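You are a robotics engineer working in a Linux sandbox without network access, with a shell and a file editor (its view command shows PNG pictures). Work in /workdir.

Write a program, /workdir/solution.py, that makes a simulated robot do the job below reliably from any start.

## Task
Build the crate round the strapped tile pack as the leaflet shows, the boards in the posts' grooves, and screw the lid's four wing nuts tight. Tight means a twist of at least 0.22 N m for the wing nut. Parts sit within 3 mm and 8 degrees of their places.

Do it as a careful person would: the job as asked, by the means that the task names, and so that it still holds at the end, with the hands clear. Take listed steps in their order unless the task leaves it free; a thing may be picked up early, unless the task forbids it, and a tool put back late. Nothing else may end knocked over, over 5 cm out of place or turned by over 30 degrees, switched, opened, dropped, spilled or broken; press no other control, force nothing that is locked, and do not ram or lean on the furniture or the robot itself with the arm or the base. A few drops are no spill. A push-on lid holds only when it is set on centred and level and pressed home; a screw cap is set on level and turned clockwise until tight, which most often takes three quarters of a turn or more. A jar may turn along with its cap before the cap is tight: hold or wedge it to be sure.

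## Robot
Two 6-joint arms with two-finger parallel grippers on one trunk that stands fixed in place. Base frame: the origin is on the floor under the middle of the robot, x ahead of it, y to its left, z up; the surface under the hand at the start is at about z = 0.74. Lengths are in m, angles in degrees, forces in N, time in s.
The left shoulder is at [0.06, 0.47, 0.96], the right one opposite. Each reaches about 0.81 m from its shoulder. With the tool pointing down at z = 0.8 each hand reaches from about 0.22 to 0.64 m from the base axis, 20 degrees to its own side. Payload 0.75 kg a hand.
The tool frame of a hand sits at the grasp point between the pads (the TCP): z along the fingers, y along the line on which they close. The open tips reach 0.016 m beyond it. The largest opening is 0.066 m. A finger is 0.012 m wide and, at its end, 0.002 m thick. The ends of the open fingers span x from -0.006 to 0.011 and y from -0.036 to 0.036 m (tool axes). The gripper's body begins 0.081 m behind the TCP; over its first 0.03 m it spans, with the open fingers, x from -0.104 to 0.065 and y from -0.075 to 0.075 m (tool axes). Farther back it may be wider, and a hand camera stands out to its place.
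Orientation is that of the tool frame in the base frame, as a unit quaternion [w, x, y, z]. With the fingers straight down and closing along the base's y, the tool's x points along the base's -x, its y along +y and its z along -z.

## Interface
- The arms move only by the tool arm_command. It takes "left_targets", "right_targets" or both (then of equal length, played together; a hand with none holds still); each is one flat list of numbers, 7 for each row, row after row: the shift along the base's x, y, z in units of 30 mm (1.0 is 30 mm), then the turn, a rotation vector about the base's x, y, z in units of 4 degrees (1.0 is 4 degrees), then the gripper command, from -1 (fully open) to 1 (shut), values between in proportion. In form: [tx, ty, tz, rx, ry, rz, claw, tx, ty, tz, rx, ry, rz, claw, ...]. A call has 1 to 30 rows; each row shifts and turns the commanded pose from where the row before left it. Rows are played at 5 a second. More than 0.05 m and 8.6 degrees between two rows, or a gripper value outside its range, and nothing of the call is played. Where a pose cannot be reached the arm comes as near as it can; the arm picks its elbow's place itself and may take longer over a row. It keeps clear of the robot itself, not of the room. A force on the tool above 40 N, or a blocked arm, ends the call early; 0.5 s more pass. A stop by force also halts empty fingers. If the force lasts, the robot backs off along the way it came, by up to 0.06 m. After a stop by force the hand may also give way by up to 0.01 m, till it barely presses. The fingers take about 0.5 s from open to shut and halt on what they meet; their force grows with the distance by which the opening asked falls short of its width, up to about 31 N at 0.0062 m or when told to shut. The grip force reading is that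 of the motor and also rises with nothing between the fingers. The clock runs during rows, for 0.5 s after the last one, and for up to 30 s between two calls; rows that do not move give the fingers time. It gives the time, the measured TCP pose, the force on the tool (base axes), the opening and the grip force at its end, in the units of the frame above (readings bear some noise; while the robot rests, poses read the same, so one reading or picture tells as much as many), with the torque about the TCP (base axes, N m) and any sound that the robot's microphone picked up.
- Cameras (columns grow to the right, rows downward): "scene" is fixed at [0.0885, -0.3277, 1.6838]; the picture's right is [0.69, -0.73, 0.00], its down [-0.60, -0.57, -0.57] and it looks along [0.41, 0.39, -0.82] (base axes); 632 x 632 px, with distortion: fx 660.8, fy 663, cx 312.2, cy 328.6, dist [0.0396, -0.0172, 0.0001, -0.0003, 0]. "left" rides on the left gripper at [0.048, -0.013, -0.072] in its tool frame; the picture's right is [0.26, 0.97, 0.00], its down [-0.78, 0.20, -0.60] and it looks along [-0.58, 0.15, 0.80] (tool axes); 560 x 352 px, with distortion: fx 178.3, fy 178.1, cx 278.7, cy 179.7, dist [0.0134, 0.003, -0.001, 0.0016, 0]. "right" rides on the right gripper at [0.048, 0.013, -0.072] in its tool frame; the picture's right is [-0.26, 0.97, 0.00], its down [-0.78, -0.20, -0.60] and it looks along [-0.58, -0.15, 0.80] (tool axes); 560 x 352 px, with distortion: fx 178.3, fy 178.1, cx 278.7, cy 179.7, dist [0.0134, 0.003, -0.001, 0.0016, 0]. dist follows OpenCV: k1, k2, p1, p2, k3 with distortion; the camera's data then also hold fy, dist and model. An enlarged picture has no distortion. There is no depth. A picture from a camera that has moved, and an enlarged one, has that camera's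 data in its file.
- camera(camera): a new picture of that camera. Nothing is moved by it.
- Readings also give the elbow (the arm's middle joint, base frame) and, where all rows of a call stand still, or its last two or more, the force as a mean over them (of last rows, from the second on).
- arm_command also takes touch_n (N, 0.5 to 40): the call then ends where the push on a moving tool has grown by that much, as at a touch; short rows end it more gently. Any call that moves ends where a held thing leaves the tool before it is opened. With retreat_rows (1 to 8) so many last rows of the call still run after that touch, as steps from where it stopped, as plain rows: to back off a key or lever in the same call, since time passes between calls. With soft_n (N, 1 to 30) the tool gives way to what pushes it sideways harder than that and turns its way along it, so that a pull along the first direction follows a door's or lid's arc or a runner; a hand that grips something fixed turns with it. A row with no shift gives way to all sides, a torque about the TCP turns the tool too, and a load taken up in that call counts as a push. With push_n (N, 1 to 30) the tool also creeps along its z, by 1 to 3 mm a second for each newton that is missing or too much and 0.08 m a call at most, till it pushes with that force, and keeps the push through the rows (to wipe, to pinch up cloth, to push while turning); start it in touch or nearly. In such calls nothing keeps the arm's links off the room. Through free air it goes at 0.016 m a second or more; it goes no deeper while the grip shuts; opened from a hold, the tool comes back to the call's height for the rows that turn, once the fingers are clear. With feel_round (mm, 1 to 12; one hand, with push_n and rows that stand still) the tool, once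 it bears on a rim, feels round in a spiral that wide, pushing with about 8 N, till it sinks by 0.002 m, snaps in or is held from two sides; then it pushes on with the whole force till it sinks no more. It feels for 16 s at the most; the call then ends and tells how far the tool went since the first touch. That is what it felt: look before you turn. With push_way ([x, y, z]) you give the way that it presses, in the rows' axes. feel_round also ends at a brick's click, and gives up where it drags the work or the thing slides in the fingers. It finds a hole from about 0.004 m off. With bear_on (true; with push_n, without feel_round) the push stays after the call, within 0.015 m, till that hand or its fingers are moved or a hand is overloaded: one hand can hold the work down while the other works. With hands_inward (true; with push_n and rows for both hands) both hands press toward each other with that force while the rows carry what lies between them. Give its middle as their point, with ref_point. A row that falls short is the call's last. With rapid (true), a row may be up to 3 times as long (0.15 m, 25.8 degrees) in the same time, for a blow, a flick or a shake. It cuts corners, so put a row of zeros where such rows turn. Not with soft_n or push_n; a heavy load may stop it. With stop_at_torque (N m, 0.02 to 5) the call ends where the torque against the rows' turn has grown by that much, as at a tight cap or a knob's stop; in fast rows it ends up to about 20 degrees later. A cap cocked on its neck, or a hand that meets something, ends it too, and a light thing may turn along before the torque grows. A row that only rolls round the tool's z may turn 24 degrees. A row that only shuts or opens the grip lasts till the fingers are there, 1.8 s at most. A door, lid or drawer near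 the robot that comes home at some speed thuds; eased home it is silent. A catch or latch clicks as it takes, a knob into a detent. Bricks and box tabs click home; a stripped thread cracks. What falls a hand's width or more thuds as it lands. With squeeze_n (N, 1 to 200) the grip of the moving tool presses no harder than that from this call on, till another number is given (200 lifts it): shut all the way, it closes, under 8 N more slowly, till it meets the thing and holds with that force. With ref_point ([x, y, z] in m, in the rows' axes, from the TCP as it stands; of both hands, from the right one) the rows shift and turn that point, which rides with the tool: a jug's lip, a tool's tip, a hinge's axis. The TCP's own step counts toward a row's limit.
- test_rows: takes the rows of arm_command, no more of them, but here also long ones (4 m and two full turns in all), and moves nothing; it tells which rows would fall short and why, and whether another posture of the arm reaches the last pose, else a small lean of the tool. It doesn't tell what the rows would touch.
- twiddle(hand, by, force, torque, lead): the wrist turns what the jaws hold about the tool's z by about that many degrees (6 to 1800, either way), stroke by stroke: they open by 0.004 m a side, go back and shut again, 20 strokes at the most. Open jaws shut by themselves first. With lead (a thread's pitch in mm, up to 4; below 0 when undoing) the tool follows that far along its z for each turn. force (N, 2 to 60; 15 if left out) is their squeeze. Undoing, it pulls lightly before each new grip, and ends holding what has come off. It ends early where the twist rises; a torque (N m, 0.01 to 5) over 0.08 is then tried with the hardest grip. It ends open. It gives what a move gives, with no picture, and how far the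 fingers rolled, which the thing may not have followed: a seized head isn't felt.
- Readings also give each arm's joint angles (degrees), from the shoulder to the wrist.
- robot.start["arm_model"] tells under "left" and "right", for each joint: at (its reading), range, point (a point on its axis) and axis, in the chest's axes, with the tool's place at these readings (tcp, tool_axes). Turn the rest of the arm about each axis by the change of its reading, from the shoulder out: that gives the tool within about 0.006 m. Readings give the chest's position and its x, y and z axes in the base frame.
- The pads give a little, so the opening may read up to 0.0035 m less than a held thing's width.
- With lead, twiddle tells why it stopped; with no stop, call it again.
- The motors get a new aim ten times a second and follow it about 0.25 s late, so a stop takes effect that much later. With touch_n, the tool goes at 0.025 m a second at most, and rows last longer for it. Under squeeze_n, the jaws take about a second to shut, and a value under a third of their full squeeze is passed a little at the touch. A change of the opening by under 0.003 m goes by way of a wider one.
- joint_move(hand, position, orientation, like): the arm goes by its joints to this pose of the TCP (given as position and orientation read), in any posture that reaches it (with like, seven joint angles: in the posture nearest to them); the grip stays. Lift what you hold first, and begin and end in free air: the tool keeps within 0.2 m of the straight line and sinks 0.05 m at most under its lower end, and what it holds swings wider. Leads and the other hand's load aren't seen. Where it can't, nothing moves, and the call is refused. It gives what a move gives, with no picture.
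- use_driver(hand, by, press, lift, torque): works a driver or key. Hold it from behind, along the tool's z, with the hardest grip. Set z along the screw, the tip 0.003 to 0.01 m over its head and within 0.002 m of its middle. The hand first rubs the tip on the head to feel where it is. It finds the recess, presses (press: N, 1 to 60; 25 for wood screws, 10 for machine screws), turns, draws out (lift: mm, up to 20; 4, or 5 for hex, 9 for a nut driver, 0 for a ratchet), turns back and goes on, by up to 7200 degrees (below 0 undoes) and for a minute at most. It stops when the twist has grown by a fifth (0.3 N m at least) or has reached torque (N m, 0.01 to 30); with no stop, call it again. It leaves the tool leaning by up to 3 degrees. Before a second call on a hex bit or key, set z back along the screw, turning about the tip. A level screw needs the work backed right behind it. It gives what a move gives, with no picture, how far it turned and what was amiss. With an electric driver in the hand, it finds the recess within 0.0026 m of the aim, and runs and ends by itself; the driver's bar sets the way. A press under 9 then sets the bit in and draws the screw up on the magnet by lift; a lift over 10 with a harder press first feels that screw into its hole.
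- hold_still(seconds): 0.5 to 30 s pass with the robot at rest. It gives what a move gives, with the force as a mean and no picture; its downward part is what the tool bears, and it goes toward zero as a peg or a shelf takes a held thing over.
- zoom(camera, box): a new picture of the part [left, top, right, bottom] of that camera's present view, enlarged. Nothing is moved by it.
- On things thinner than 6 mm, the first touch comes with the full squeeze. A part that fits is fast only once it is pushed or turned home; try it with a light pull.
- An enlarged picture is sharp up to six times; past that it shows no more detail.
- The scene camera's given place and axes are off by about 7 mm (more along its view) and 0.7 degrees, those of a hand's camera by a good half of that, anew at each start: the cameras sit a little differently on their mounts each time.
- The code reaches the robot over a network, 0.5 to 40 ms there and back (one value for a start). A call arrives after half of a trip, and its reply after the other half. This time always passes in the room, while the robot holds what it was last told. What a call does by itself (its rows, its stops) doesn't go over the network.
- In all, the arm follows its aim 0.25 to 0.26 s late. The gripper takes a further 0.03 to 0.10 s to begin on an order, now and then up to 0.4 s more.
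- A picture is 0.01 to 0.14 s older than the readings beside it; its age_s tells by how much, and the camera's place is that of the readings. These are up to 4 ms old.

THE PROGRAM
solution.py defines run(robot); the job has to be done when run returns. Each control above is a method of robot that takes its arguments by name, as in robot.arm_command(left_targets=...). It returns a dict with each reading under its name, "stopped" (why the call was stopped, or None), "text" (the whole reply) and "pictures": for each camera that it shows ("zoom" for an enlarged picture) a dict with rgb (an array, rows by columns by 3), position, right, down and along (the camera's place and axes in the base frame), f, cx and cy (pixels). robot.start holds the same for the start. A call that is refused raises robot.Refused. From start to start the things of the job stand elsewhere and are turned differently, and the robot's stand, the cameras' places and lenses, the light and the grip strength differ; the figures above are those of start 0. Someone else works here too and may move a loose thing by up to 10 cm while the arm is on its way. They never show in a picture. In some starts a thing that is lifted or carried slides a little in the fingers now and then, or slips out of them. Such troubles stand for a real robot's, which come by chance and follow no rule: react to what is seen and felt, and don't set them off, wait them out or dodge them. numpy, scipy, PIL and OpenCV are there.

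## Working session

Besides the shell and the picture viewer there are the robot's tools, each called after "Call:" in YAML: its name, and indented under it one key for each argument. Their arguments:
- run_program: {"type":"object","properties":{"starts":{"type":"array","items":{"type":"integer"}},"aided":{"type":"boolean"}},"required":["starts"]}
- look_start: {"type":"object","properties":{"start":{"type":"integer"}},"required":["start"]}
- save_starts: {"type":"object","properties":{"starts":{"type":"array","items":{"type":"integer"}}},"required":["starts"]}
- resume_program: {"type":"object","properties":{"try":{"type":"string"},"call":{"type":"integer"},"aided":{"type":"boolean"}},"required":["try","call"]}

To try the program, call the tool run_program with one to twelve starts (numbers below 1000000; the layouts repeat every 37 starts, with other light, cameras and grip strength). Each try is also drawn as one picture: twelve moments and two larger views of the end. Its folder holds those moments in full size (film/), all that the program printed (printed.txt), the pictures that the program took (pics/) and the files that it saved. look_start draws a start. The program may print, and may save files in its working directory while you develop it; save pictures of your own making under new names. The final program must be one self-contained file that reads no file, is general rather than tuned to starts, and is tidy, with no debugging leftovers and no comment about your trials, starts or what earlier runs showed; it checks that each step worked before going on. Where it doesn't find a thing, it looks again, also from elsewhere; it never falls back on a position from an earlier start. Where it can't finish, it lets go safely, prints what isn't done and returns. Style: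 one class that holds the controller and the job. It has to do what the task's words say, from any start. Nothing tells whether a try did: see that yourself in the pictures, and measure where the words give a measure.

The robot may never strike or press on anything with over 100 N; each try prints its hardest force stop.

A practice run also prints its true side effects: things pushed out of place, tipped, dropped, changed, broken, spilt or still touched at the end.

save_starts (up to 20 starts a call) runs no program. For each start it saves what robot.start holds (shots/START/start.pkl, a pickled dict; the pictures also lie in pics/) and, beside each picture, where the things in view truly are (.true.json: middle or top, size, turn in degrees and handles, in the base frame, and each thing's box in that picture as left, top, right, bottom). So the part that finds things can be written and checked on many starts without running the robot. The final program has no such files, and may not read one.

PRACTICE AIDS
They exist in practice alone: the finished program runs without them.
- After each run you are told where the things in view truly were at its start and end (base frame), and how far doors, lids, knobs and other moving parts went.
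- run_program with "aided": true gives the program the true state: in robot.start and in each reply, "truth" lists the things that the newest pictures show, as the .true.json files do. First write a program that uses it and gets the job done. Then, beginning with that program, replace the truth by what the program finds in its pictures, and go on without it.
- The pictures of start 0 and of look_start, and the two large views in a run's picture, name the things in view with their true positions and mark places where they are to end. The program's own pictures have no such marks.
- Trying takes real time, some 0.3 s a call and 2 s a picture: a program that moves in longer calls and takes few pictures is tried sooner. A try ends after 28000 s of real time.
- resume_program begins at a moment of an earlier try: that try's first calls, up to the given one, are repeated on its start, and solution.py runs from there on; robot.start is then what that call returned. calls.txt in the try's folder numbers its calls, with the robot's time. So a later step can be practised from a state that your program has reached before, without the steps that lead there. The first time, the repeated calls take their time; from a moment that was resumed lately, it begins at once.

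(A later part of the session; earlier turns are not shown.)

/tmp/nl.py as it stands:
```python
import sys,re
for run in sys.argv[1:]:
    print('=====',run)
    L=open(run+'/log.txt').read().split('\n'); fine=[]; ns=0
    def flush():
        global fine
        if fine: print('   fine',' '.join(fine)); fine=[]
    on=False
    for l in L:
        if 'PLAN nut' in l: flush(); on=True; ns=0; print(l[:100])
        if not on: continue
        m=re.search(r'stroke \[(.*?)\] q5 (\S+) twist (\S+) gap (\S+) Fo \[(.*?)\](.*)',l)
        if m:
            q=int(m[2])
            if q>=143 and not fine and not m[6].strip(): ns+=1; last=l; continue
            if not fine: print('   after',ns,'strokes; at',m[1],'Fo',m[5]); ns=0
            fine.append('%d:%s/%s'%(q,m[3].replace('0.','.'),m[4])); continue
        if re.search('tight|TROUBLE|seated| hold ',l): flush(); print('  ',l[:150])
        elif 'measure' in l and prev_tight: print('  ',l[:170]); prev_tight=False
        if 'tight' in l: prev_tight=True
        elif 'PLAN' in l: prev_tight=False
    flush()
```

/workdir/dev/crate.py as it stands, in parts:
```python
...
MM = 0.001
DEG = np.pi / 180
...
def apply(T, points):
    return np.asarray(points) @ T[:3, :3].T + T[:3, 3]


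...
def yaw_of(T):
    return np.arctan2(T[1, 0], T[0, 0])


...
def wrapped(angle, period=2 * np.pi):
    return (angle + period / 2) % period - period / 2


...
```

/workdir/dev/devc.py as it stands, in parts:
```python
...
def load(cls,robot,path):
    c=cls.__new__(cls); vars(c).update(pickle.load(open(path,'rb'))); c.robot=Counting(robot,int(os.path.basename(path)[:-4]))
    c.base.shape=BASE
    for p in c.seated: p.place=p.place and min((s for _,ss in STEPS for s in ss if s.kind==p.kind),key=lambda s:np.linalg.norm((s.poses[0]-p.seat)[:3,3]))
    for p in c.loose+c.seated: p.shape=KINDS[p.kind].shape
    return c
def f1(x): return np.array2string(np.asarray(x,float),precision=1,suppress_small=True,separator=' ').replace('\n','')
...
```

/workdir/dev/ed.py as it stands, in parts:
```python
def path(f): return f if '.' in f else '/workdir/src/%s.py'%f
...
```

```bash
cd /workdir/dev; cat exp.py aid.py t_rod.py | head -120; cat > t_mv.py <<'E'
from devc import *
import glob,re
for run in sys.argv[1:]:
    print('==',run)
    d='../runs/'+run
    tights=[int(l.split()[0]) for l in open(d+'/log.txt') if ' tight ' in l and 'TROUBLE' not in l]
    ms=sorted(int(os.path.basename(f)[:-4]) for f in glob.glob(d+'/ms/*.pkl'))
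    for t in tights:
        a=max(m for m in ms if m<t); b=min(m for m in ms if m>t)
        A,B=(pickle.load(open(d+'/ms/%d.pkl'%m,'rb')) for m in (a,b))
        rod=np.r_[A['things'][0].shape.rods[0,:2],0.15]
        TA,TB=A['things'][0].T,B['things'][0].T
        print(t,'nut moved',f1((apply(TB,rod)-apply(TA,rod))/MM),'yaw %.1f'%(wrapped(yaw_of(TB)-yaw_of(TA))/DEG),'centre',f1((TB-TA)[:3,3]/MM))
E
python3 t_mv.py 047_start{2,35,0,16,36}
```

```text
from aid import *
NAMES={'crate base':'base','strapped tile pack':'pack','grooved post':'post','long side board':'long board','short side board':'short board','crate lid':'lid','wing nut':'nut'}
def report(c,truth):
    for t in truth:
        k=NAMES[t['name']]; T=tpose(t); c2=[p.T for p in c.loose if p.kind==k] if k!='base' else [c.base.T]
        if not c2: print(k,'NONE'); continue
        P=min(c2,key=lambda P:apart(P,T)[0]); e=(P-T)[:2,3]/MM; a=wrapped(yaw_of(P)-yaw_of(T),KINDS[k].period)/DEG
        if np.hypot(*e)>9 or abs(a)>3 or k=='base': print(k,'err',e,'%.1f'%a)
    print('missing',{k:c.missing(k) for k in HOLDS if c.missing(k)},'fixtures',len(c.fixtures),'least',{k:round(float(min([p.score for p in c.loose if p.kind==k],default=0)),2) for k in HOLDS})
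import pickle,time,numpy as np,cv2
from crate import *
from PIL import Image
np.set_printoptions(precision=2,suppress=True,linewidth=200)
def tpose(t): return pose([*t['centre'][:2],t['foot_top_z'][0]],turn_z(t['yaw']*DEG))
def draw(view,shape,T,img=None,col=(0,255,0),others=(),scale=1):
    im=cv2.resize(view.rgb,None,fx=scale,fy=scale,interpolation=cv2.INTER_CUBIC) if img is None else img
    for u in seen_edges(view,shape,T,others).uv: cv2.circle(im,tuple(np.round((u+.5)*scale-.5).astype(int).tolist()),0 if scale<2 else 1,col,-1)
    return im
def save(name,ims,n):
    h=max(i.shape[0] for i in ims); w=max(i.shape[1] for i in ims)
    o=np.zeros((h*((len(ims)+n-1)//n),w*n,3),np.uint8)
    for k,i in enumerate(ims): o[h*(k//n):h*(k//n)+i.shape[0],w*(k%n):w*(k%n)+i.shape[1]]=i
    Image.fromarray(o).save(name)
def label(im,t):
    cv2.putText(im,t,(4,16),0,0.5,(0,0,0),3); cv2.putText(im,t,(4,16),0,0.5,(255,255,0),1); return im
def slim(v): return Record(**{k:x for k,x in vars(v).items() if k not in('lab','gx','gy')})
def fat(s):
    v=make_view(dict(rgb=s.rgb,f=s.focal,cx=s.middle[0],cy=s.middle[1]),s.camera); vars(v).update(vars(s)); return v
def rect(view,T,u0,u1,v0,v1,s=4,grid=10,ax=(0,1),at=0):
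    """plane of frame T spanned by axes ax, third coordinate = at (mm)"""
    U,V=np.meshgrid(np.arange(u0,u1,1/s),np.arange(v1,v0,-1/s)); P=np.full(U.shape+(3,),float(at)); P[...,ax[0]]=U; P[...,ax[1]]=V
    uv=pixels(view,apply(inverse(view.camera)@T,P*MM)).astype(np.float32)
    im=cv2.remap(view.rgb,uv,None,cv2.INTER_CUBIC)
    if grid:
        for u in range(int(np.ceil(u0/grid))*grid,int(u1),grid):
            for v in range(int(np.ceil(v0/grid))*grid,int(v1),grid):
                cv2.circle(im,(int((u-u0)*s),int((v1-v)*s)),2 if u==0 or v==0 else 1,(0,255,0) if u%50 and v%50 else (0,255,255),-1)
            if u%(2*grid)==0: cv2.putText(im,str(u),(int((u-u0)*s)-8,12),0,0.35,(255,255,0))
        for v in range(int(np.ceil(v0/grid))*grid,int(v1),grid):
            if v%(2*grid)==0: cv2.putText(im,str(v),(0,int((v1-v)*s)+4),0,0.35,(255,255,0))
    return im
SHAPES={k:v.shape for k,v in KINDS.items()}; SHAPES['rack']=RACK
from devc import *
import glob
posts=[Record(shape=KINDS['post'].shape,seat=s.poses[0]) for s in STEPS[1][1]]
lid=Record(shape=KINDS['lid'].shape,seat=STEPS[4][1][0].poses[0])
def rodshape():
    return make_shape(circle(0,0,151,3,24),[solid(-2.6,2.6,-2.6,2.6,140,150.9)],1,[(0,0,140,149.5,3.7)])
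ROD=rodshape()
for f in sorted(glob.glob('../runs/043_start*/ms/*.pkl'),key=lambda f:(f.split('/')[2],int(f.split('/')[-1][:-4]))):
    d=pickle.load(open(f,'rb')); th=d['things']
    if th[1].shape.high[2]>0.021: continue
    views=[fat(v) for v in d['views']]; start=th[0].T
    R=(4,2,1,0.6,0.4)
    base,fit=fit_things(views,th,R,d['others'])
    p=apply(inverse(base.T),fit.T[:3,3]); c=min(CORNERS,key=lambda c:np.hypot(*(p[:2]/MM-c))); c=np.array([*c,0])*MM
    o=[f[12:].replace('/ms/',' '),'z %.1f'%(p[2]/MM),'rigid',f1((p-c)[:2]/MM)]
    shape=CrateBuilder.crate_shape(posts)
    b,fi,l=fit_things(views,[Record(shape=shape,T=start,spread=th[0].spread),th[1],*built_on(start,[lid])],R,d['others'])
    o+=['| sep',f1((apply(inverse(b.T),fi.T[:3,3])-c)[:2]/MM),'lid',f1(pose_change(inverse(b.T@lid.seat)@l.T)[[0,1,2,5]]/[MM,MM,MM,DEG])]
    r=fit_shape(b.views,ROD,b.T@pose(c),spread_of(1,0.3,0.1,0.1),(1.5,0.8,0.4),[fi,l])
    o+=['| rod',f1(apply(inverse(r.T),fi.T[:3,3])[:2]/MM),'%.2f/%d'%(r.score,r.count)]
    print(*o)
== 047_start2
895 nut moved [-0.3  0.7  0.2] yaw -1.1 centre [0.8 1.3 0.4]
1020 nut moved [ 0.4 -1.5  1.2] yaw -1.5 centre [ 2.3 -4.2  1.3]
== 047_start35
1089 nut moved [ 2.6  0.5 -0.4] yaw -0.0 centre [ 1.9  0.5 -0.1]
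1230 nut moved [-2.8 -1.5 -0.1] yaw -1.6 centre [ 0.4 -0.7 -0.1]
1352 nut moved [-0.7 -1.2  0.1] yaw -4.4 centre [ 2.9 -7.   0.2]
1497 nut moved [ 5.5 -7.6  1. ] yaw -6.1 centre [-3.7 -8.8  1. ]
== 047_start0
975 nut moved [-0.3  1.  -1.2] yaw 0.3 centre [ 0.5  2.  -0.4]
1122 nut moved [-0.2  0.4 -0.1] yaw 0.1 centre [ 0.2  0.4 -0.2]
1264 nut moved [-5.4  1.2  3.3] yaw -2.2 centre [-8.4 -0.8  3.1]
1420 nut moved [-2.2 -5.1 -0.2] yaw -4.0 centre [-7.9 -2.2 -0.1]
== 047_start16
907 nut moved [-1.2  3.   0. ] yaw -1.4 centre [0.6 1.4 0.3]
1041 nut moved [ 4.1 -0.2  0.3] yaw 4.3 centre [8.4 5.9 0.5]
1174 nut moved [ 1.4  3.7 -0.5] yaw 0.8 centre [ 0.5  2.1 -0.5]
1343 nut moved [-0.3  2.8 -1.4] yaw 0.8 centre [-0.2  1.3 -0.9]
1563 nut moved [-3.9  0.5 -0.2] yaw 2.6 centre [-1.5 -3.  -0. ]
== 047_start36
1122 nut moved [-3.   2.8 -0.9] yaw -1.0 centre [-0.5  1.7 -0.5]
1288 nut moved [-2.2  1.5 -0.3] yaw -0.1 centre [-2.3  1.4 -0.3]
1457 nut moved [-0.8  1.1  0.2] yaw -7.4 centre [-10.    8.6   0.3]
1636 nut moved [ 0.9  0.9 -0.1] yaw 3.3 centre [ 5.6  3.7 -0.1]
```

```bash
cd /workdir/runs; python3 /tmp/nl.py 047_start34 047_start21 047_start23 046_start23 045_start* | cut -c1-420
```

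```text
===== 047_start34
1031 1352s PLAN nut right tilt 0 [-75. -55. 140.] from [ 585.5 -364.4] short 0 cost 2.5
   1085 1426s hold left [-2.1  2.5  1.7][-0.9 -1.4  0.7] dz 1.0 F [-8.0, 6.5, 15.0] cost 3.5 [ 45.  62. 140.] tilt 62
   after 10 strokes; at  0.4 -1.6 18.2 Fo 5.6, -2.5, 4.0
   fine 132:.03/21.9 132:.01/21.3 132:.25/21.7 134:.35/21.9 136:.40/21.9
   1157 1585s tight 0.39705264702683435 0.08206436384409399
   1169 1597s measure [-0.8  0.3 -0. ][-0. -0. -0.] 0.08/96 | [-0.1  0.2  1.4][ 0.  -0.1 -2.8] 0.07/530 | [-0.7 -0.3  0.8][-0.3  0.1 -1.1] 0.35/752 cam [0. 0. 0.][0. 0. 0.]
   1169 1597s seated [-0.8 -0.6  1.4][ 0.  -0.1 58.7] 0.07
   1169 1597s TROUBLE the nut is not down on the lid ['<lambda>', 'fill_seat', 'tighten']
   1177 1608s measure [-0.5 -0.1  0.1][-0. -0. -0.] 0.08/112 | [ 1.9 -1.4 -2.8][-0.  -0.   6.1] 0.12/496 | [ 0.2  0.  -0. ][0. 0. 0.] 0.41/926 cam [0. 0. 0.][0. 0. 0.]
   1183 1623s hold left [-2.   2.4  0.4][-0.7 -0.7  1. ] dz 1.6 F [-1.0, 0.6, 14.2] cost 3.5 [ 45.  62. 140.] tilt 62
   1302 1988s TROUBLE the nut does not get tight ['<lambda>', 'fill_seat', 'tighten', 'run_down']
   1312 2006s measure [0.6 0.3 0.1][-0.  0.  0.] 0.03/96 | [-0.2 -0.1  0.7][-0.1 -0.1 -2.6] 0.07/486 | [ 0.1  0.4 -0.2][ 0.  -0.2 -0.8] 0.22/875 cam [0. 0. 0.][0. 0. 0.]
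   1312 2006s TROUBLE the crate is not where it was ['<lambda>', 'fill_seat', 'tighten', 'measure', 'lose']
   1330 2061s TROUBLE the crate is not to be seen ['find_crate']
   1348 2116s TROUBLE the crate is not to be seen ['find_crate']
   1349 2121s seated 15 cpu 190
===== 047_start21
802 1034s PLAN nut right tilt 0 [-75. -55. 140.] from [ 284.6 -507.7] short 0 cost 2.5
   806 1045s TROUBLE the nut is not where it was ['<lambda>', 'fill_seat', 'pick', 'grasp', 'refit', 'lose']
809 1048s PLAN nut right tilt 0 [-75. -55. 140.] from [ 285.  -563.6] short 0 cost 2.5
   855 1106s hold left [-2.6  2.3 -0.6][-0.8 -0.7  1. ] dz 2.5 F [3.2, -0.6, 13.8] cost 3.5 [ 45.  62. 140.] tilt 62
   after 10 strokes; at -3.  -1.1 19.6 Fo -0.7, 2.0, 4.3
   fine 125:.04/21.8 125:.27/21.7 127:.31/21.8 128:.34/22.0 130:.36/22.2 132:.36/22.2 134:.31/22.3 136:.36/22.4
   921 1247s tight 0.3606423631087917 0.06968901074996714
   933 1259s measure [-0.7 -0.1 -0. ][ 0. -0. -0.] 0.12/108 | [ 0.7 -1.2 -2.4][-0.1 -0.2 -5.5] 0.26/512 | [-0.1  1.3 -1.2][0.4 1.9 0.1] 0.20/759 cam [0. 0. 0.][0. 0. 0.]
   933 1259s TROUBLE the crate is not where it was ['<lambda>', 'fill_seat', 'tighten', 'sits', 'measure', 'lose']
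   952 1314s TROUBLE the crate is not to be seen ['find_crate']
   970 1370s TROUBLE the crate is not to be seen ['find_crate']
   988 1425s TROUBLE the crate is not to be seen ['find_crate']
   989 1430s seated 15 cpu 158
===== 047_start23
976 1352s PLAN nut left tilt 0 [ 75. -55. 140.] from [347.9 -25.9] short 0 cost 2.1
   1056 1471s hold right [-2.4  3.1  1.2][-0.8 -1.   0.4] dz 1.6 F [-2.0, 1.2, 10.3] cost 4.1 [-82. -22. 140.] tilt 62
   after 10 strokes; at  1.8  2.7 17.5 Fo -0.3, -4.2, 3.1
   fine 17:-.03/21.4 18:.04/21.4 20:.06/21.4 22:.05/21.6 23:.05/21.6 25:.05/21.6 27:.06/21.4 28:.13/21.7 30:.14/21.4 32:.16/21.4 34:.14/21.4 35:.18/21.4 37:.22/21.4 39:.18/21.4 41:.18/21.4 42:.20/21.4 44:.18/21.4 79:-.03/23.6 79:.26/23.6 81:.26/23.6 83:.16/23.5 85:.14/23.6 87:.04/22.8 89:.01/23.0 90:-.03/21.2 91:.04/21.3 93:.07/21.2 95:.07/21.2 97:.09/21.3 98:.07/21.3 100:.09/21.3 102:.11/21.1 104:.09/21.4 106:.10/21
   1282 1840s TROUBLE the nut does not get tight ['<lambda>', 'fill_seat', 'tighten', 'run_down']
   1292 1851s measure [ 0.  -0.3 -0. ][ 0.  0. -0.] 0.02/96 | [0.  0.3 0.2][ 0.  -0.2 10.5] 0.03/532 | [ 0.1 -0.4  0.8][-0.1  0.3  0.4] 0.04/906 cam [0. 0. 0.][0. 0. 0.]
   1292 1851s TROUBLE the crate is not where it was ['<lambda>', 'fill_seat', 'tighten', 'measure', 'lose']
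   1310 1910s TROUBLE the crate is not to be seen ['find_crate']
   1328 1969s TROUBLE the crate is not to be seen ['find_crate']
   1346 2029s TROUBLE the crate is not to be seen ['find_crate']
   1347 2036s seated 15 cpu 234
===== 046_start23Traceback (most recent call last):
  File "/tmp/nl.py", line 4, in <module>
    L=open(run+'/log.txt').read().split('\n'); fine=[]; ns=0
      ~~~~^^^^^^^^^^^^^^^^
FileNotFoundError: [Errno 2] No such file or directory: '046_start23/log.txt'
```

```bash
cd /workdir/runs; for r in 045_start* 044_start{18,19,21,22} 043_start{1,11}; do echo == $r; grep -h "stroke\|tight\|hold \|TROUBLE\|PLAN nut" $r/log.txt | grep -v "q5 14[45] twist -\?0.[01]" | cut -c1-110 | head -40; done 2>&1 | head -190
```

```text
== 045_start21
785 990s PLAN nut right tilt 0 [-75. -55. 140.] from [ 284.6 -506.9] short 0 cost 2.5
828 1059s hold left [-2.3  5.1  0.1][-1.  -0.9  0.8] dz 2.0 F [-7.9, 6.6, 15.1] cost 5.7 [-45.  62. 140.] tilt
887 1190s stroke [-13.1   8.2  20.8] q5 143 twist 0.33 gap 25.9 
889 1192s stroke [-13.1   7.   21.3] q5 143 twist 0.21 gap 25.6 
890 1193s stroke [-13.    7.   21.7] q5 145 twist 0.25 gap 25.4 
891 1194s stroke [-12.9   7.2  21.9] q5 147 twist 0.23 gap 25.4 
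892 1194s stroke [-12.8   7.2  22.2] q5 149 twist 0.27 gap 25.4 
893 1195s stroke [-12.7   7.3  22.3] q5 150 twist 0.25 gap 25.3 
894 1196s stroke [-12.6   7.4  22.5] q5 152 twist 0.21 gap 25.2 
895 1197s stroke [-12.5   7.3  22.7] q5 155 twist 0.08 gap 25.0 
896 1198s stroke [-12.2   7.1  22.7] q5 156 twist 0.10 gap 25.0 
897 1199s stroke [-12.1   6.6  22.9] q5 158 twist 0.08 gap 25.0 
898 1200s stroke [-11.9   6.2  23.1] q5 160 twist 0.11 gap 25.0 
899 1201s stroke [-11.7   6.1  23.2] q5 162 twist 0.07 gap 25.0 
900 1202s stroke [-11.3   6.1  23.5] q5 164 twist 0.12 gap 25.0 
910 1231s stroke [-24.7   9.7  14.7] q5 143 twist 0.16 gap 25.9 
926 1275s stroke [-3.   0.4 17.7] q5 143 twist 0.04 gap 26.0 
942 1318s TROUBLE the nut does not get tight ['<lambda>', 'fill_seat', 'tighten', 'run_down']
954 1341s TROUBLE the crate is not where it was ['<lambda>', 'fill_seat', 'tighten', 'measure', 'lose']
968 1376s TROUBLE the crate is not to be seen ['find_crate']
982 1408s TROUBLE the crate is not to be seen ['find_crate']
996 1440s TROUBLE the crate is not to be seen ['find_crate']
== 045_start22
701 888s TROUBLE the lid is not where it was ['<lambda>', 'fill_seat', 'pick', 'grasp', 'refit', 'lose']
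746 934s PLAN nut right tilt 0 [-75. -55. 140.] from [ 602.8 -443.2] short 0 cost 2.5
786 991s hold left [-1.   4.   0.1][-1.1 -1.3  0.3] dz 0.8 F [-0.9, 0.4, 14.9] cost 4.2 [ 82.  22. 140.] tilt 
844 1124s stroke [-1.7 -0.5 21.3] q5 144 twist 0.31 gap 27.7 
846 1125s stroke [-2.3 -0.5 21.7] q5 145 twist 0.35 gap 27.2 
847 1126s stroke [-2.3 -0.4 21.8] q5 146 twist 0.46 gap 27.2 
847 1126s tight 0.4633432847167456 0.07341798396946575
856 1134s PLAN nut right tilt 0 [-75.  55. 140.] from [ 480.1 -449.8] short 0 cost 2.5
896 1189s hold left [-1.6  3.6  0.8][-1.1 -0.8  0.8] dz 1.1 F [8.0, -3.5, 13.9] cost 3.4 [ 82. -22. 140.] tilt
954 1320s stroke [-2.4 -1.1 18.7] q5 144 twist 0.39 gap 26.9 
956 1321s stroke [-2.5 -1.1 20.5] q5 145 twist 0.38 gap 26.7 
957 1322s stroke [-2.6 -1.  20.5] q5 147 twist 0.41 gap 26.7 
958 1323s stroke [-2.6 -0.9 20.6] q5 148 twist 0.39 gap 26.7 
959 1324s stroke [-2.6 -0.8 20.5] q5 150 twist 0.43 gap 26.7 
959 1324s tight 0.4272605194979843 0.10408528180213694
990 1373s PLAN nut left tilt 0 [ 75.  55. 140.] from [316.7   0.2] short 0 cost 0.6
1032 1438s hold right [-1.7 -2.8  0.9][ 0.8 -1.  -0.9] dz 1.0 F [3.8, -0.8, 14.6] cost 3.6 [-82. -22. 140.] ti
1089 1566s stroke [-3.   0.3 20.1] q5 107 twist 0.02 gap 25.8 stopped in row 21 (left hand): the torque grew b
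1091 1568s stroke [-3.   0.5 20.2] q5 108 twist 0.32 gap 26.1 
1092 1569s stroke [-3.   0.5 20.2] q5 110 twist 0.41 gap 26.2 
1092 1569s tight 0.40620066882810346 0.06921002144082294
1145 1657s PLAN nut left tilt 0 [ 75. -55. 140.] from [402.6 224.8] short 0 cost 2.4
1190 1718s hold right [-2.2 -2.4  1.5][ 0.5 -1.3 -0.8] dz 1.2 F [2.1, -0.8, 13.4] cost 4.1 [-82. -22. 140.] ti
1247 1844s stroke [-2.6 -0.3 19.4] q5 79 twist -0.03 gap 25.3 stopped in row 15 (left hand): the torque grew b
1249 1845s stroke [-2.7 -0.3 19.8] q5 80 twist 0.07 gap 25.9 
1250 1846s stroke [-2.8 -0.  21.1] q5 82 twist 0.18 gap 26.0 
1251 1847s stroke [-2.8  0.  21.2] q5 83 twist 0.37 gap 26.0 
1251 1847s tight 0.36799945927564554 0.03458561956439077
== 045_start23
499 657s TROUBLE the left arm was stopped on its way ['<lambda>', 'fill_seat', 'approach', 'attend', 'travel']
505 664s TROUBLE the left arm was stopped on its way ['empty_hands', 'set_down', 'travel']
642 842s TROUBLE the right arm has met something ['<lambda>', 'fill_seat', 'within_grasp', 'relay', 'pick', 'g
649 853s TROUBLE the right arm has met something ['<lambda>', 'fill_seat', 'within_grasp', 'relay', 'pick', 'g
656 863s TROUBLE the right arm has met something ['<lambda>', 'fill_seat', 'within_grasp', 'relay', 'pick', 'g
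729 969s TROUBLE the short board is not where it was ['<lambda>', 'fill_seat', 'within_grasp', 'relay', 'pick'
749 1004s TROUBLE the right arm was stopped on its way ['<lambda>', 'fill_seat', 'within_grasp', 'relay', 'set
778 1058s TROUBLE the short board is not where it was ['<lambda>', 'fill_seat', 'pick', 'grasp', 'refit', 'los
917 1216s TROUBLE not all parts are to be seen: short board ['search', 'survey']
1049 1364s TROUBLE not all parts are to be seen: short board ['search', 'survey']
== 045_start31
816 1066s PLAN nut right tilt 0 [-75. -55. 140.] from [ 590.2 -426.5] short 0 cost 2.5
857 1135s hold left [-2.4  2.6  0.5][-0.9 -1.4  0. ] dz 1.9 F [-12.0, 7.8, 16.4] cost 4.0 [ 82. -22. 140.] til
914 1267s stroke [-1.2 -2.  19.3] q5 143 twist 0.52 gap 27.5 
916 1268s stroke [-1.3 -1.9 19.4] q5 144 twist 0.34 gap 27.5 
917 1269s stroke [-1.4 -2.  19.5] q5 145 twist 0.48 gap 27.6 
917 1269s tight 0.48030710888807987 0.06986158904017403
926 1278s PLAN nut right tilt 0 [-75.  55. 140.] from [ 419.8 -489.9] short 0 cost 2.5
974 1338s hold left [-2.5  2.1 -0.1][-0.5 -0.9  0.9] dz 2.3 F [-1.1, 2.3, 15.3] cost 3.4 [ 82. -22. 140.] tilt
1032 1467s stroke [-2.6  0.3 20.8] q5 143 twist 0.48 gap 27.6 
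1034 1469s stroke [-2.7  0.3 20.9] q5 143 twist 0.35 gap 27.7 
1035 1470s stroke [-2.7  0.3 21. ] q5 145 twist 0.51 gap 27.7 
1035 1470s tight 0.5106084409420949 0.06509885636191504
1065 1519s PLAN nut left tilt 0 [ 75.  55. 140.] from [294.2  23.2] short 0 cost 0.5
1106 1583s hold right [-1.9 -3.   1.5][ 0.9 -1.3 -0.3] dz 0.5 F [3.9, 0.9, 14.9] cost 4.0 [-82. -22. 140.] til
1163 1712s stroke [-1.1  2.1 21.7] q5 116 twist 0.01 gap 26.2 stopped in row 24 (left hand): the torque grew b
1165 1713s stroke [-1.5  1.6 21.8] q5 116 twist 0.08 gap 26.1 
1166 1715s stroke [-1.4  1.5 22.6] q5 118 twist 0.24 gap 27.1 
1167 1716s stroke [-1.   1.2 22.4] q5 119 twist 0.33 gap 27.5 
1168 1717s stroke [-0.5  1.6 22.3] q5 120 twist 0.54 gap 28.2 
1168 1717s tight 0.5406009670511863 0.05031089603856392
1178 1725s TROUBLE the crate is not where it was ['<lambda>', 'fill_seat', 'tighten', 'sits', 'measure', 'lose
1219 1796s PLAN nut left tilt 0 [ 75. -55. 140.] from [306.2  28.1] short 0 cost 0.5
1328 1934s hold right [-1.4  1.7  0.9][-0.6 -0.8 -0.3] dz 0.8 F [-0.4, 3.4, 13.4] cost 4.0 [-45.  62. 140.] ti
1388 2062s stroke [-1.7  0.9 21.1] q5 101 twist 0.06 gap 26.1 stopped in row 19 (left hand): the torque grew b
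1390 2064s stroke [-2.2 -0.2 21.1] q5 102 twist -0.01 gap 26.1 
1391 2064s stroke [-2.3 -0.3 21.1] q5 103 twist -0.03 gap 26.1 
1392 2065s stroke [-2.4 -0.4 21.1] q5 105 twist 0.04 gap 26.8 
1393 2067s stroke [-2.4 -0.5 20.9] q5 107 twist 0.19 gap 27.3 
1394 2068s stroke [-2.4 -0.4 20.9] q5 108 twist 0.37 gap 27.3 
1394 2068s tight 0.3687569768396708 0.05656142276053146
== 044_start18
802 1032s PLAN nut right tilt 0 [ 75.  55. 140.] from [ 550. -450.] short 0 cost 2.5
905 1212s stroke [ 1.4 -2.  21.7] q5 57 twist 0.03 gap 26.2 stopped in row 8 (right hand): the torque grew by 
907 1214s stroke [ 1.6 -2.  22.8] q5 58 twist 0.25 gap 26.4 
908 1215s stroke [ 1.6 -2.  22.8] q5 58 twist 0.55 gap 26.5 
908 1215s tight 0.5482437302851932 0.046239118180486344
914 1218s PLAN nut right tilt 0 [ 75. -55. 140.] from [ 597.3 -320.3] short 0 cost 2.5
1010 1395s stroke [-0.2 -0.9 20.1] q5 53 twist -0.02 gap 27.1 stopped in row 6 (right hand): the torque grew b
1012 1396s stroke [-0.4 -1.  20.2] q5 53 twist 0.30 gap 27.1 
1013 1397s stroke [-0.5 -1.1 20.2] q5 54 twist 0.41 gap 27.4 
1013 1397s tight 0.4088398015244083 0.0537264541777599
1040 1435s PLAN nut left tilt 0 [-75.  55. 140.] from [270.2  -1.2] short 0 cost 0.4
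1132 1601s stroke [-1.2  1.  21.2] q5 27 twist -0.01 gap 26.8 stopped in row 29 (left hand): the torque grew b
1134 1602s stroke [-1.2  1.  21.4] q5 28 twist 0.27 gap 26.7 
1135 1603s stroke [-1.2  1.  21.4] q5 30 twist 0.32 gap 26.8 
1136 1604s stroke [-1.3  1.  21.4] q5 31 twist 0.36 gap 27.0 
1137 1605s stroke [-1.2  1.1 21.4] q5 33 twist 0.38 gap 27.1 
1138 1606s stroke [-1.1  1.1 21.4] q5 35 twist 0.42 gap 27.5 
1138 1606s tight 0.41728272270277095 0.07200407529830272
1163 1639s PLAN nut left tilt 0 [-75. -55. 140.] from [271.    0.3] short 0 cost 0.5
1264 1833s stroke [-1.7  0.6 20.6] q5 28 twist 0.01 gap 26.2 stopped in row 29 (left hand): the torque grew by
1266 1834s stroke [-1.7  0.6 20.7] q5 29 twist 0.17 gap 26.3 
1267 1835s stroke [-1.7  0.7 20.7] q5 30 twist 0.29 gap 26.4 
1268 1836s stroke [-1.8  0.8 20.7] q5 32 twist 0.28 gap 26.4 
1269 1837s stroke [-1.7  0.8 20.7] q5 33 twist 0.38 gap 26.5 
1269 1837s tight 0.3811084052677843 0.05421182585080477
== 044_start19
838 1092s PLAN nut right tilt 0 [ 75.  55. 140.] from [ 337.4 -349.4] short 0 cost 2.5
932 1260s stroke [-0.2 -0.1 21.1] q5 -4 twist 0.00 gap 26.0 stopped in row 21 (right hand): the torque grew by
934 1262s stroke [-0.2  0.2 19.3] q5 -4 twist 0.29 gap 26.0 
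935 1262s stroke [-0.1  0.3 19.3] q5 -2 twist 0.37 gap 26.4 
936 1263s stroke [-0.1  0.2 19.3] q5 -0 twist 0.38 gap 26.4 
936 1263s tight 0.3799106655752548 0.06769518153190983
942 1266s PLAN nut right tilt 0 [ 75. -55. 140.] from [ 551.  -455.3] short 0 cost 2.5
1035 1435s stroke [ 0.6  1.  20.9] q5 -6 twist 0.03 gap 25.9 stopped in row 20 (right hand): the torque grew b
1037 1437s stroke [ 0.9 -0.7 21. ] q5 -5 twist 0.03 gap 26.1 
1038 1438s stroke [ 1.  -0.8 21.1] q5 -3 twist 0.23 gap 26.4 
1039 1439s stroke [ 0.9 -0.9 21.1] q5 -2 twist 0.35 gap 26.6 
1040 1440s stroke [ 1.  -2.1 21.9] q5 0 twist 0.05 gap 26.5 
1041 1440s stroke [ 1.  -2.3 21.9] q5 2 twist 0.18 gap 26.5 
1042 1441s stroke [ 0.7 -2.5 22. ] q5 3 twist 0.23 gap 26.9 
1043 1442s stroke [ 0.5 -2.6 22. ] q5 5 twist 0.23 gap 27.1 
1044 1443s stroke [ 0.2 -2.7 21.9] q5 7 twist 0.33 gap 27.2 
1045 1444s stroke [-0.3 -2.9 22. ] q5 9 twist 0.28 gap 27.6 
1046 1445s stroke [-0.8 -2.5 21.9] q5 10 twist 0.37 gap 27.7 
1047 1446s stroke [-1.1 -2.4 21.9] q5 12 twist 0.31 gap 27.8 
1048 1447s stroke [-1.2 -1.9 21.9] q5 14 twist 0.34 gap 28.2 
1048 1447s tight 0.33811007806390986 0.06912798304396929
1074 1483s PLAN nut left tilt 0 [-75. -55. 140.] from [280.5  11.5] short 0 cost 0.4
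1119 1543s stroke [ 1.7  2.3 21.4] q5 143 twist 0.10 gap 26.1 
1134 1571s stroke [ 0.5  0.7 19.6] q5 143 twist 0.07 gap 26.4 
1159 1619s stroke [ 1.6  2.6 19.2] q5 143 twist 0.10 gap 25.8 
1170 1649s stroke [ 1.   0.4 21. ] q5 -6 twist -0.06 gap 25.6 stopped in row 20 (left hand): the torque grew b
1172 1651s stroke [ 0.9  0.3 21.1] q5 -5 twist 0.19 gap 26.1 
1173 1652s stroke [ 0.8  0.3 21.1] q5 -3 twist 0.29 gap 26.1 
1174 1653s stroke [ 0.7  0.3 21.1] q5 -2 twist 0.26 gap 26.1 
1175 1654s stroke [ 0.7  0.3 21.1] q5 -0 twist 0.36 gap 26.2 
1176 1655s stroke [ 0.6  0.3 21.1] q5 2 twist 0.36 gap 26.3 
1177 1656s stroke [ 0.6  0.3 21.1] q5 3 twist 0.36 gap 26.4 
1178 1656s stroke [ 0.5  0.3 21.1] q5 5 twist 0.41 gap 26.2 
1178 1656s tight 0.41124859093559374 0.0868667843870595
1204 1697s PLAN nut left tilt 0 [-75.  55. 140.] from [278.2  13.3] short 0 cost 0.5
1295 1866s stroke [-0.2  0.6 20.3] q5 7 twist 0.08 gap 26.5 stopped in row 24 (left hand): the torque grew by 
1297 1868s stroke [-0.2  0.6 20.3] q5 8 twist 0.24 gap 26.8 
1298 1869s stroke [-0.3  0.7 20.3] q5 10 twist 0.33 gap 26.9 
1299 1870s stroke [-0.3  0.7 20.3] q5 11 twist 0.35 gap 26.8 
1300 1870s stroke [-0.3  0.8 20.3] q5 13 twist 0.42 gap 26.9 
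== 044_start21
638 810s TROUBLE the short board has slid in the fingers ['<lambda>', 'fill_seat', 'enter', 'insist_on_grip']
822 1022s PLAN nut right tilt 0 [-75. -55. 140.] from [ 284.  -507.5] short 0 cost 2.5
917 1196s stroke [-0.  -1.7 20.2] q5 53 twist 0.03 gap 26.7 stopped in row 6 (right hand): the torque grew by 
919 1197s stroke [-0.  -1.7 20.4] q5 54 twist 0.30 gap 26.7 
920 1198s stroke [-0.1 -1.6 20.3] q5 54 twist 0.54 gap 26.9 
920 1198s tight 0.5385652915314896 0.06488943844288168
926 1201s PLAN nut right tilt 0 [ 75. -55. 140.] from [ 266.7 -441.3] short 0 cost 2.7
1019 1370s stroke [-1.  -0.9 18.5] q5 -2 twist 0.02 gap 25.8 stopped in row 21 (right hand): the torque grew b
1021 1372s stroke [-0.9 -0.5 20.3] q5 -1 twist 0.16 gap 25.9 
1022 1373s stroke [-1.1 -0.7 20.4] q5 -0 twist 0.27 gap 26.5 
1023 1374s stroke [-1.  -0.8 20.5] q5 1 twist 0.40 gap 26.7 
1023 1374s tight 0.3978783870085972 0.049140236620985156
1050 1415s PLAN nut left tilt 0 [-75.  55. 140.] from [262.9  39.5] short 0 cost 0.7
1100 1482s TROUBLE the nut has slid in the fingers ['<lambda>', 'fill_seat', 'enter', 'insist_on_grip']
1111 1502s PLAN nut left tilt 0 [-75.  55. 140.] from [381.6 252. ] short 0 cost 2.3
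1244 1676s TROUBLE the nut does not go in ['<lambda>', 'fill_seat', 'enter']
1254 1697s PLAN nut left tilt 0 [-75.  55. 140.] from [379.9 248.7] short 0 cost 2.2
1385 1869s TROUBLE the nut does not go in ['<lambda>', 'fill_seat', 'enter']
1386 1870s TROUBLE there is no room to put the nut down ['empty_hands']
1386 1870s TROUBLE there is no room to put the nut down ['empty_hands']
1386 1870s TROUBLE there is no room to put the nut down ['empty_hands']
1386 1870s TROUBLE there is no room to put the nut down ['empty_hands']
1386 1870s TROUBLE there is no room to put the nut down ['empty_hands']
1386 1870s TROUBLE there is no room to put the nut down ['empty_hands']
1386 1870s TROUBLE there is no room to put the nut down ['empty_hands']
== 044_start22
743 895s PLAN nut right tilt 0 [-75.  55. 140.] from [ 603.4 -442.8] short 0 cost 2.5
841 1074s stroke [-0.2 -1.7 20.5] q5 53 twist 0.05 gap 27.4 stopped in row 7 (right hand): the torque grew by 
```

```bash
cd /workdir/runs; sed -n '/PLAN nut/,$p' 047_start23/log.txt | grep -v " over " | cut -c1-150 | sed -n 1,75p
```

```text
976 1352s PLAN nut left tilt 0 [ 75. -55. 140.] from [347.9 -25.9] short 0 cost 2.1
982 1370s refit nut [ 1.2 -1.4  0.4][ 0.2 -0.2 -1.8] 0.42/0.36/144
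987 1376s refit nut [ 0.3 -0.1 -0.1][ 0.1 -0.   0.9] 0.38/0.33/140
988 1378s grasp [ 0.6  0.8 -1.1]
989 1379s shut 36.7
991 1381s grip left [-0.2  0.4  1.8][ 1.1 -0.   0. ] 0.34/0.17/115
997 1401s grip left [-0.1  0.1  0.2][ 0.2 -0.   0.1] 0.51/0.34/115
1000 1401s measure [ 1.  -0.7  0.1][-0.  0.  0.] 0.53/120 | [-0.2  0.1 -0.3][-0.4 -0.1  0.1] 0.45/448 | [0. 0. 0.][ 0.  0. -0.] 0.62/982 cam [0. 0. 0.
1000 1401s align [[ 0.4 -1.5 27.8]]
1008 1413s grip left [-0.1 -0.4  0.7][-0.8  0.   0. ] 0.54/0.48/115
1011 1413s measure [ 1.  -0.5 -0.1][0. 0. 0.] 0.34/66 | [-0.1  0.1 -0.2][ 0.  -0.   0.1] 0.46/452 | [0.  0.  0.1][ 0.1  0.1 -0. ] 0.60/988 cam [0. 0. 
1011 1413s align [[ 0.6 -0.   7. ]]
1013 1416s grip left [-0.1 -0.2  0.3][-0.1 -0.   0. ] 0.52/0.47/115
1016 1416s measure [ 0.9 -0.2  0. ][ 0.  0. -0.] 0.43/16 | [-0.1  0.3 -0.5][ 0.2 -0.   0. ] 0.46/454 | [0.  0.1 0.1][ 0.1  0.1 -0. ] 0.61/957 cam [0. 
1016 1416s align [[2.  0.6 0.8]]
1025 1429s grip left [-0.1 -0.3  0.5][-0.2  0.  -0. ] 0.53/0.48/115
1028 1429s measure [ 0.9 -0.2  0. ][ 0.  0. -0.] 0.48/16 | [-0.1  0.4 -0.6][ 0.5 -0.   0. ] 0.47/452 | [0.  0.1 0.1][ 0.1  0.1 -0. ] 0.61/966 cam [0. 
1028 1429s align [[-1.1 -0.7  2.4]]
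1035 1440s grip left [-0.1 -0.4  0.7][-0.4  0.  -0. ] 0.52/0.46/115
1038 1440s measure [1.1 0.5 0.1][-0.  0. -0.] 0.36/38 | [-0.1  0.4 -0.6][ 0.4 -0.   0. ] 0.46/454 | [0.  0.  0.1][ 0.1  0.1 -0. ] 0.60/983 cam [0. 0. 
1038 1440s align [[ 0.1 -0.9  4.1]]
1041 1450s grip left [-0.1 -0.2  0.6][ 0.1  0.  -0. ] 0.49/0.43/115
1044 1450s measure [ 0.7 -0.1 -0. ][-0. -0. -0.] 0.23/8 | [-0.1  0.3 -0.4][ 0.3 -0.   0. ] 0.45/454 | [0.  0.1 0.1][ 0.1  0.1 -0. ] 0.62/926 cam [0. 0
1044 1450s align [[ 0.5 -0.7 -2.5]]
1046 1455s grip left [0.1 0.2 0.6][ 1.7 -0.   0. ] 0.40/0.30/115
1049 1455s measure [0. 0. 0.][0. 0. 0.] 0.00/0 | [ 0.1  0.1 -0.1][ 0.7 -0.1  0.1] 0.37/230 | [-0.  0.  0.][0.1 0.1 0. ] 0.61/831 cam [0. 0. 0.][0. 0. 
1049 1455s align [[ 1.4 -0.7 -3.4]]
1056 1471s hold right [-2.4  3.1  1.2][-0.8 -1.   0.4] dz 1.6 F [-2.0, 1.2, 10.3] cost 4.1 [-82. -22. 140.] tilt 62
1062 1481s stroke [-0.5  0.8 17.4] q5 145 twist -0.02 gap 21.9 Fo [-0.8, -1.8, 10.8] 
1068 1494s stroke [-2.9 -0.  17.5] q5 145 twist 0.00 gap 21.6 Fo [-1.0, -0.6, 10.9] 
1073 1504s stroke [-2.8  0.4 17.3] q5 145 twist 0.03 gap 22.2 Fo [-1.0, -2.0, 11.2] 
1078 1515s stroke [-4.7  0.7 17.5] q5 145 twist 0.09 gap 22.1 Fo [-0.4, 0.0, 10.3] 
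1083 1526s stroke [-2.8  1.7 17.7] q5 146 twist -0.03 gap 21.6 Fo [-1.0, 0.0, 11.0] 
1090 1541s stroke [-0.5  1.6 17.8] q5 146 twist 0.06 gap 21.5 Fo [-0.3, -0.6, 10.2] 
1095 1552s stroke [-2.5  0.6 17.4] q5 146 twist 0.06 gap 22.6 Fo [-0.3, 0.0, 10.4] 
1100 1562s stroke [-3.7  1.3 17.4] q5 145 twist 0.10 gap 22.6 Fo [-0.4, -0.6, 10.0] 
1105 1572s stroke [-1.9  1.6 17.5] q5 146 twist 0.02 gap 22.4 Fo [-1.0, 0.2, 11.3] 
1113 1598s stroke [-1.3  2.2 17.4] q5 146 twist 0.05 gap 22.2 Fo [-0.6, -0.3, 9.8] 
1119 1614s stopped stopped in row 28 (left hand): the torque grew by the amount asked; the commanded pose is now the measured one
1120 1615s stroke [ 1.8  2.7 17.5] q5 17 twist -0.03 gap 21.4 Fo [-0.3, -4.2, 3.1] stopped in row 28 (left hand): the torque grew by the amount
1122 1617s stroke [ 0.1  0.1 28. ] q5 18 twist 0.04 gap 21.4 Fo [-1.6, -3.3, 3.5] 
1123 1618s stroke [ 0.2  0.  28.1] q5 20 twist 0.06 gap 21.4 Fo [-0.5, -2.9, 3.7] 
1124 1619s stroke [ 0.6  0.4 28. ] q5 22 twist 0.05 gap 21.6 Fo [-0.3, -3.0, 3.8] 
1125 1620s stroke [ 0.9  0.6 28. ] q5 23 twist 0.05 gap 21.6 Fo [-0.4, -3.8, 2.9] 
1126 1621s stroke [ 1.   0.9 27.9] q5 25 twist 0.05 gap 21.6 Fo [-1.3, -3.7, 4.0] 
1127 1622s stroke [ 1.2  1.1 28. ] q5 27 twist 0.06 gap 21.4 Fo [-0.8, -3.3, 3.0] 
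1128 1622s stroke [ 1.2  1.1 27.9] q5 28 twist 0.13 gap 21.7 Fo [-0.5, -2.7, 4.0] 
1129 1623s stroke [ 1.2  1.2 27.9] q5 30 twist 0.14 gap 21.4 Fo [0.6, -3.8, 4.1] 
1130 1624s stroke [ 1.2  1.2 27.9] q5 32 twist 0.16 gap 21.4 Fo [-0.2, -2.3, 3.8] 
1131 1625s stroke [ 1.1  1.3 27.9] q5 34 twist 0.14 gap 21.4 Fo [-0.4, -2.3, 3.1] 
1132 1626s stroke [ 1.1  1.3 27.9] q5 35 twist 0.18 gap 21.4 Fo [0.0, -2.4, 3.9] 
1133 1627s stroke [ 1.1  1.4 27.8] q5 37 twist 0.22 gap 21.4 Fo [-0.3, -2.2, 2.8] 
1134 1628s stroke [ 1.   1.4 27.7] q5 39 twist 0.18 gap 21.4 Fo [-0.2, -2.2, 2.3] 
1135 1629s stroke [ 1.   1.4 27.6] q5 41 twist 0.18 gap 21.4 Fo [0.2, -1.3, 3.3] 
1136 1630s stroke [ 1.   1.4 27.6] q5 42 twist 0.20 gap 21.4 Fo [-0.8, -1.3, 3.1] 
1137 1631s stroke [ 1.   1.5 27.7] q5 44 twist 0.18 gap 21.4 Fo [-1.1, -1.7, 3.2] 
1146 1651s stopped stopped in row 13 (left hand): the torque grew by the amount asked; the commanded pose is now the measured one
1147 1652s stroke [ 5.6  4.8 20.5] q5 79 twist -0.03 gap 23.6 Fo [0.4, -14.1, 2.9] stopped in row 13 (left hand): the torque grew by the amount
1149 1654s stroke [ 5.7  4.9 20.5] q5 79 twist 0.26 gap 23.6 Fo [0.6, -12.6, 3.6] 
1150 1655s stroke [ 5.9  4.9 20.5] q5 81 twist 0.26 gap 23.6 Fo [-1.3, -4.7, 3.3] 
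1151 1656s stroke [ 4.2  3.4 20.4] q5 83 twist 0.16 gap 23.5 Fo [-0.2, -3.3, 3.8] 
1152 1656s stroke [ 2.   1.5 20.3] q5 85 twist 0.14 gap 23.6 Fo [-0.7, -5.3, 3.9] 
1153 1658s stroke [ 2.8  1.9 20.7] q5 87 twist 0.04 gap 22.8 Fo [-1.0, -5.0, 3.3] 
1154 1659s stopped stopped in row 2 (left hand): the held thing left the tool; the commanded pose is now the measured one
1155 1660s stroke [ 2.8  2.  21.5] q5 89 twist 0.01 gap 23.0 Fo [-0.2, -4.1, 3.0] 
1156 1661s stopped stopped in row 2 (left hand): the held thing left the tool; the commanded pose is now the measured one
1157 1662s stroke [ 3.8  2.9 21.4] q5 90 twist -0.03 gap 21.2 Fo [0.5, -14.1, 3.0] 
1158 1663s stroke [ 3.9  3.2 21.3] q5 91 twist 0.04 gap 21.3 Fo [0.9, -12.3, 3.5] 
1159 1664s stroke [ 4.1  3.3 21.2] q5 93 twist 0.07 gap 21.2 Fo [0.6, -11.5, 2.0] 
1160 1665s stroke [ 4.2  3.5 21.2] q5 95 twist 0.07 gap 21.2 Fo [0.0, -10.8, 2.8] 
1161 1666s stroke [ 4.5  3.7 21.3] q5 97 twist 0.09 gap 21.3 Fo [0.2, -10.5, 2.4] 
1162 1667s stroke [ 4.8  3.8 21.4] q5 98 twist 0.07 gap 21.3 Fo [0.1, -9.2, 2.3] 
1163 1668s stroke [ 5.2  4.  21.5] q5 100 twist 0.09 gap 21.3 Fo [0.5, -9.3, 2.9] 
1164 1668s stroke [ 5.5  4.1 21.4] q5 102 twist 0.11 gap 21.1 Fo [0.2, -7.7, 2.7] 
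1165 1669s stroke [ 5.8  4.2 21.4] q5 104 twist 0.09 gap 21.4 Fo [0.0, -7.8, 3.4] 
```

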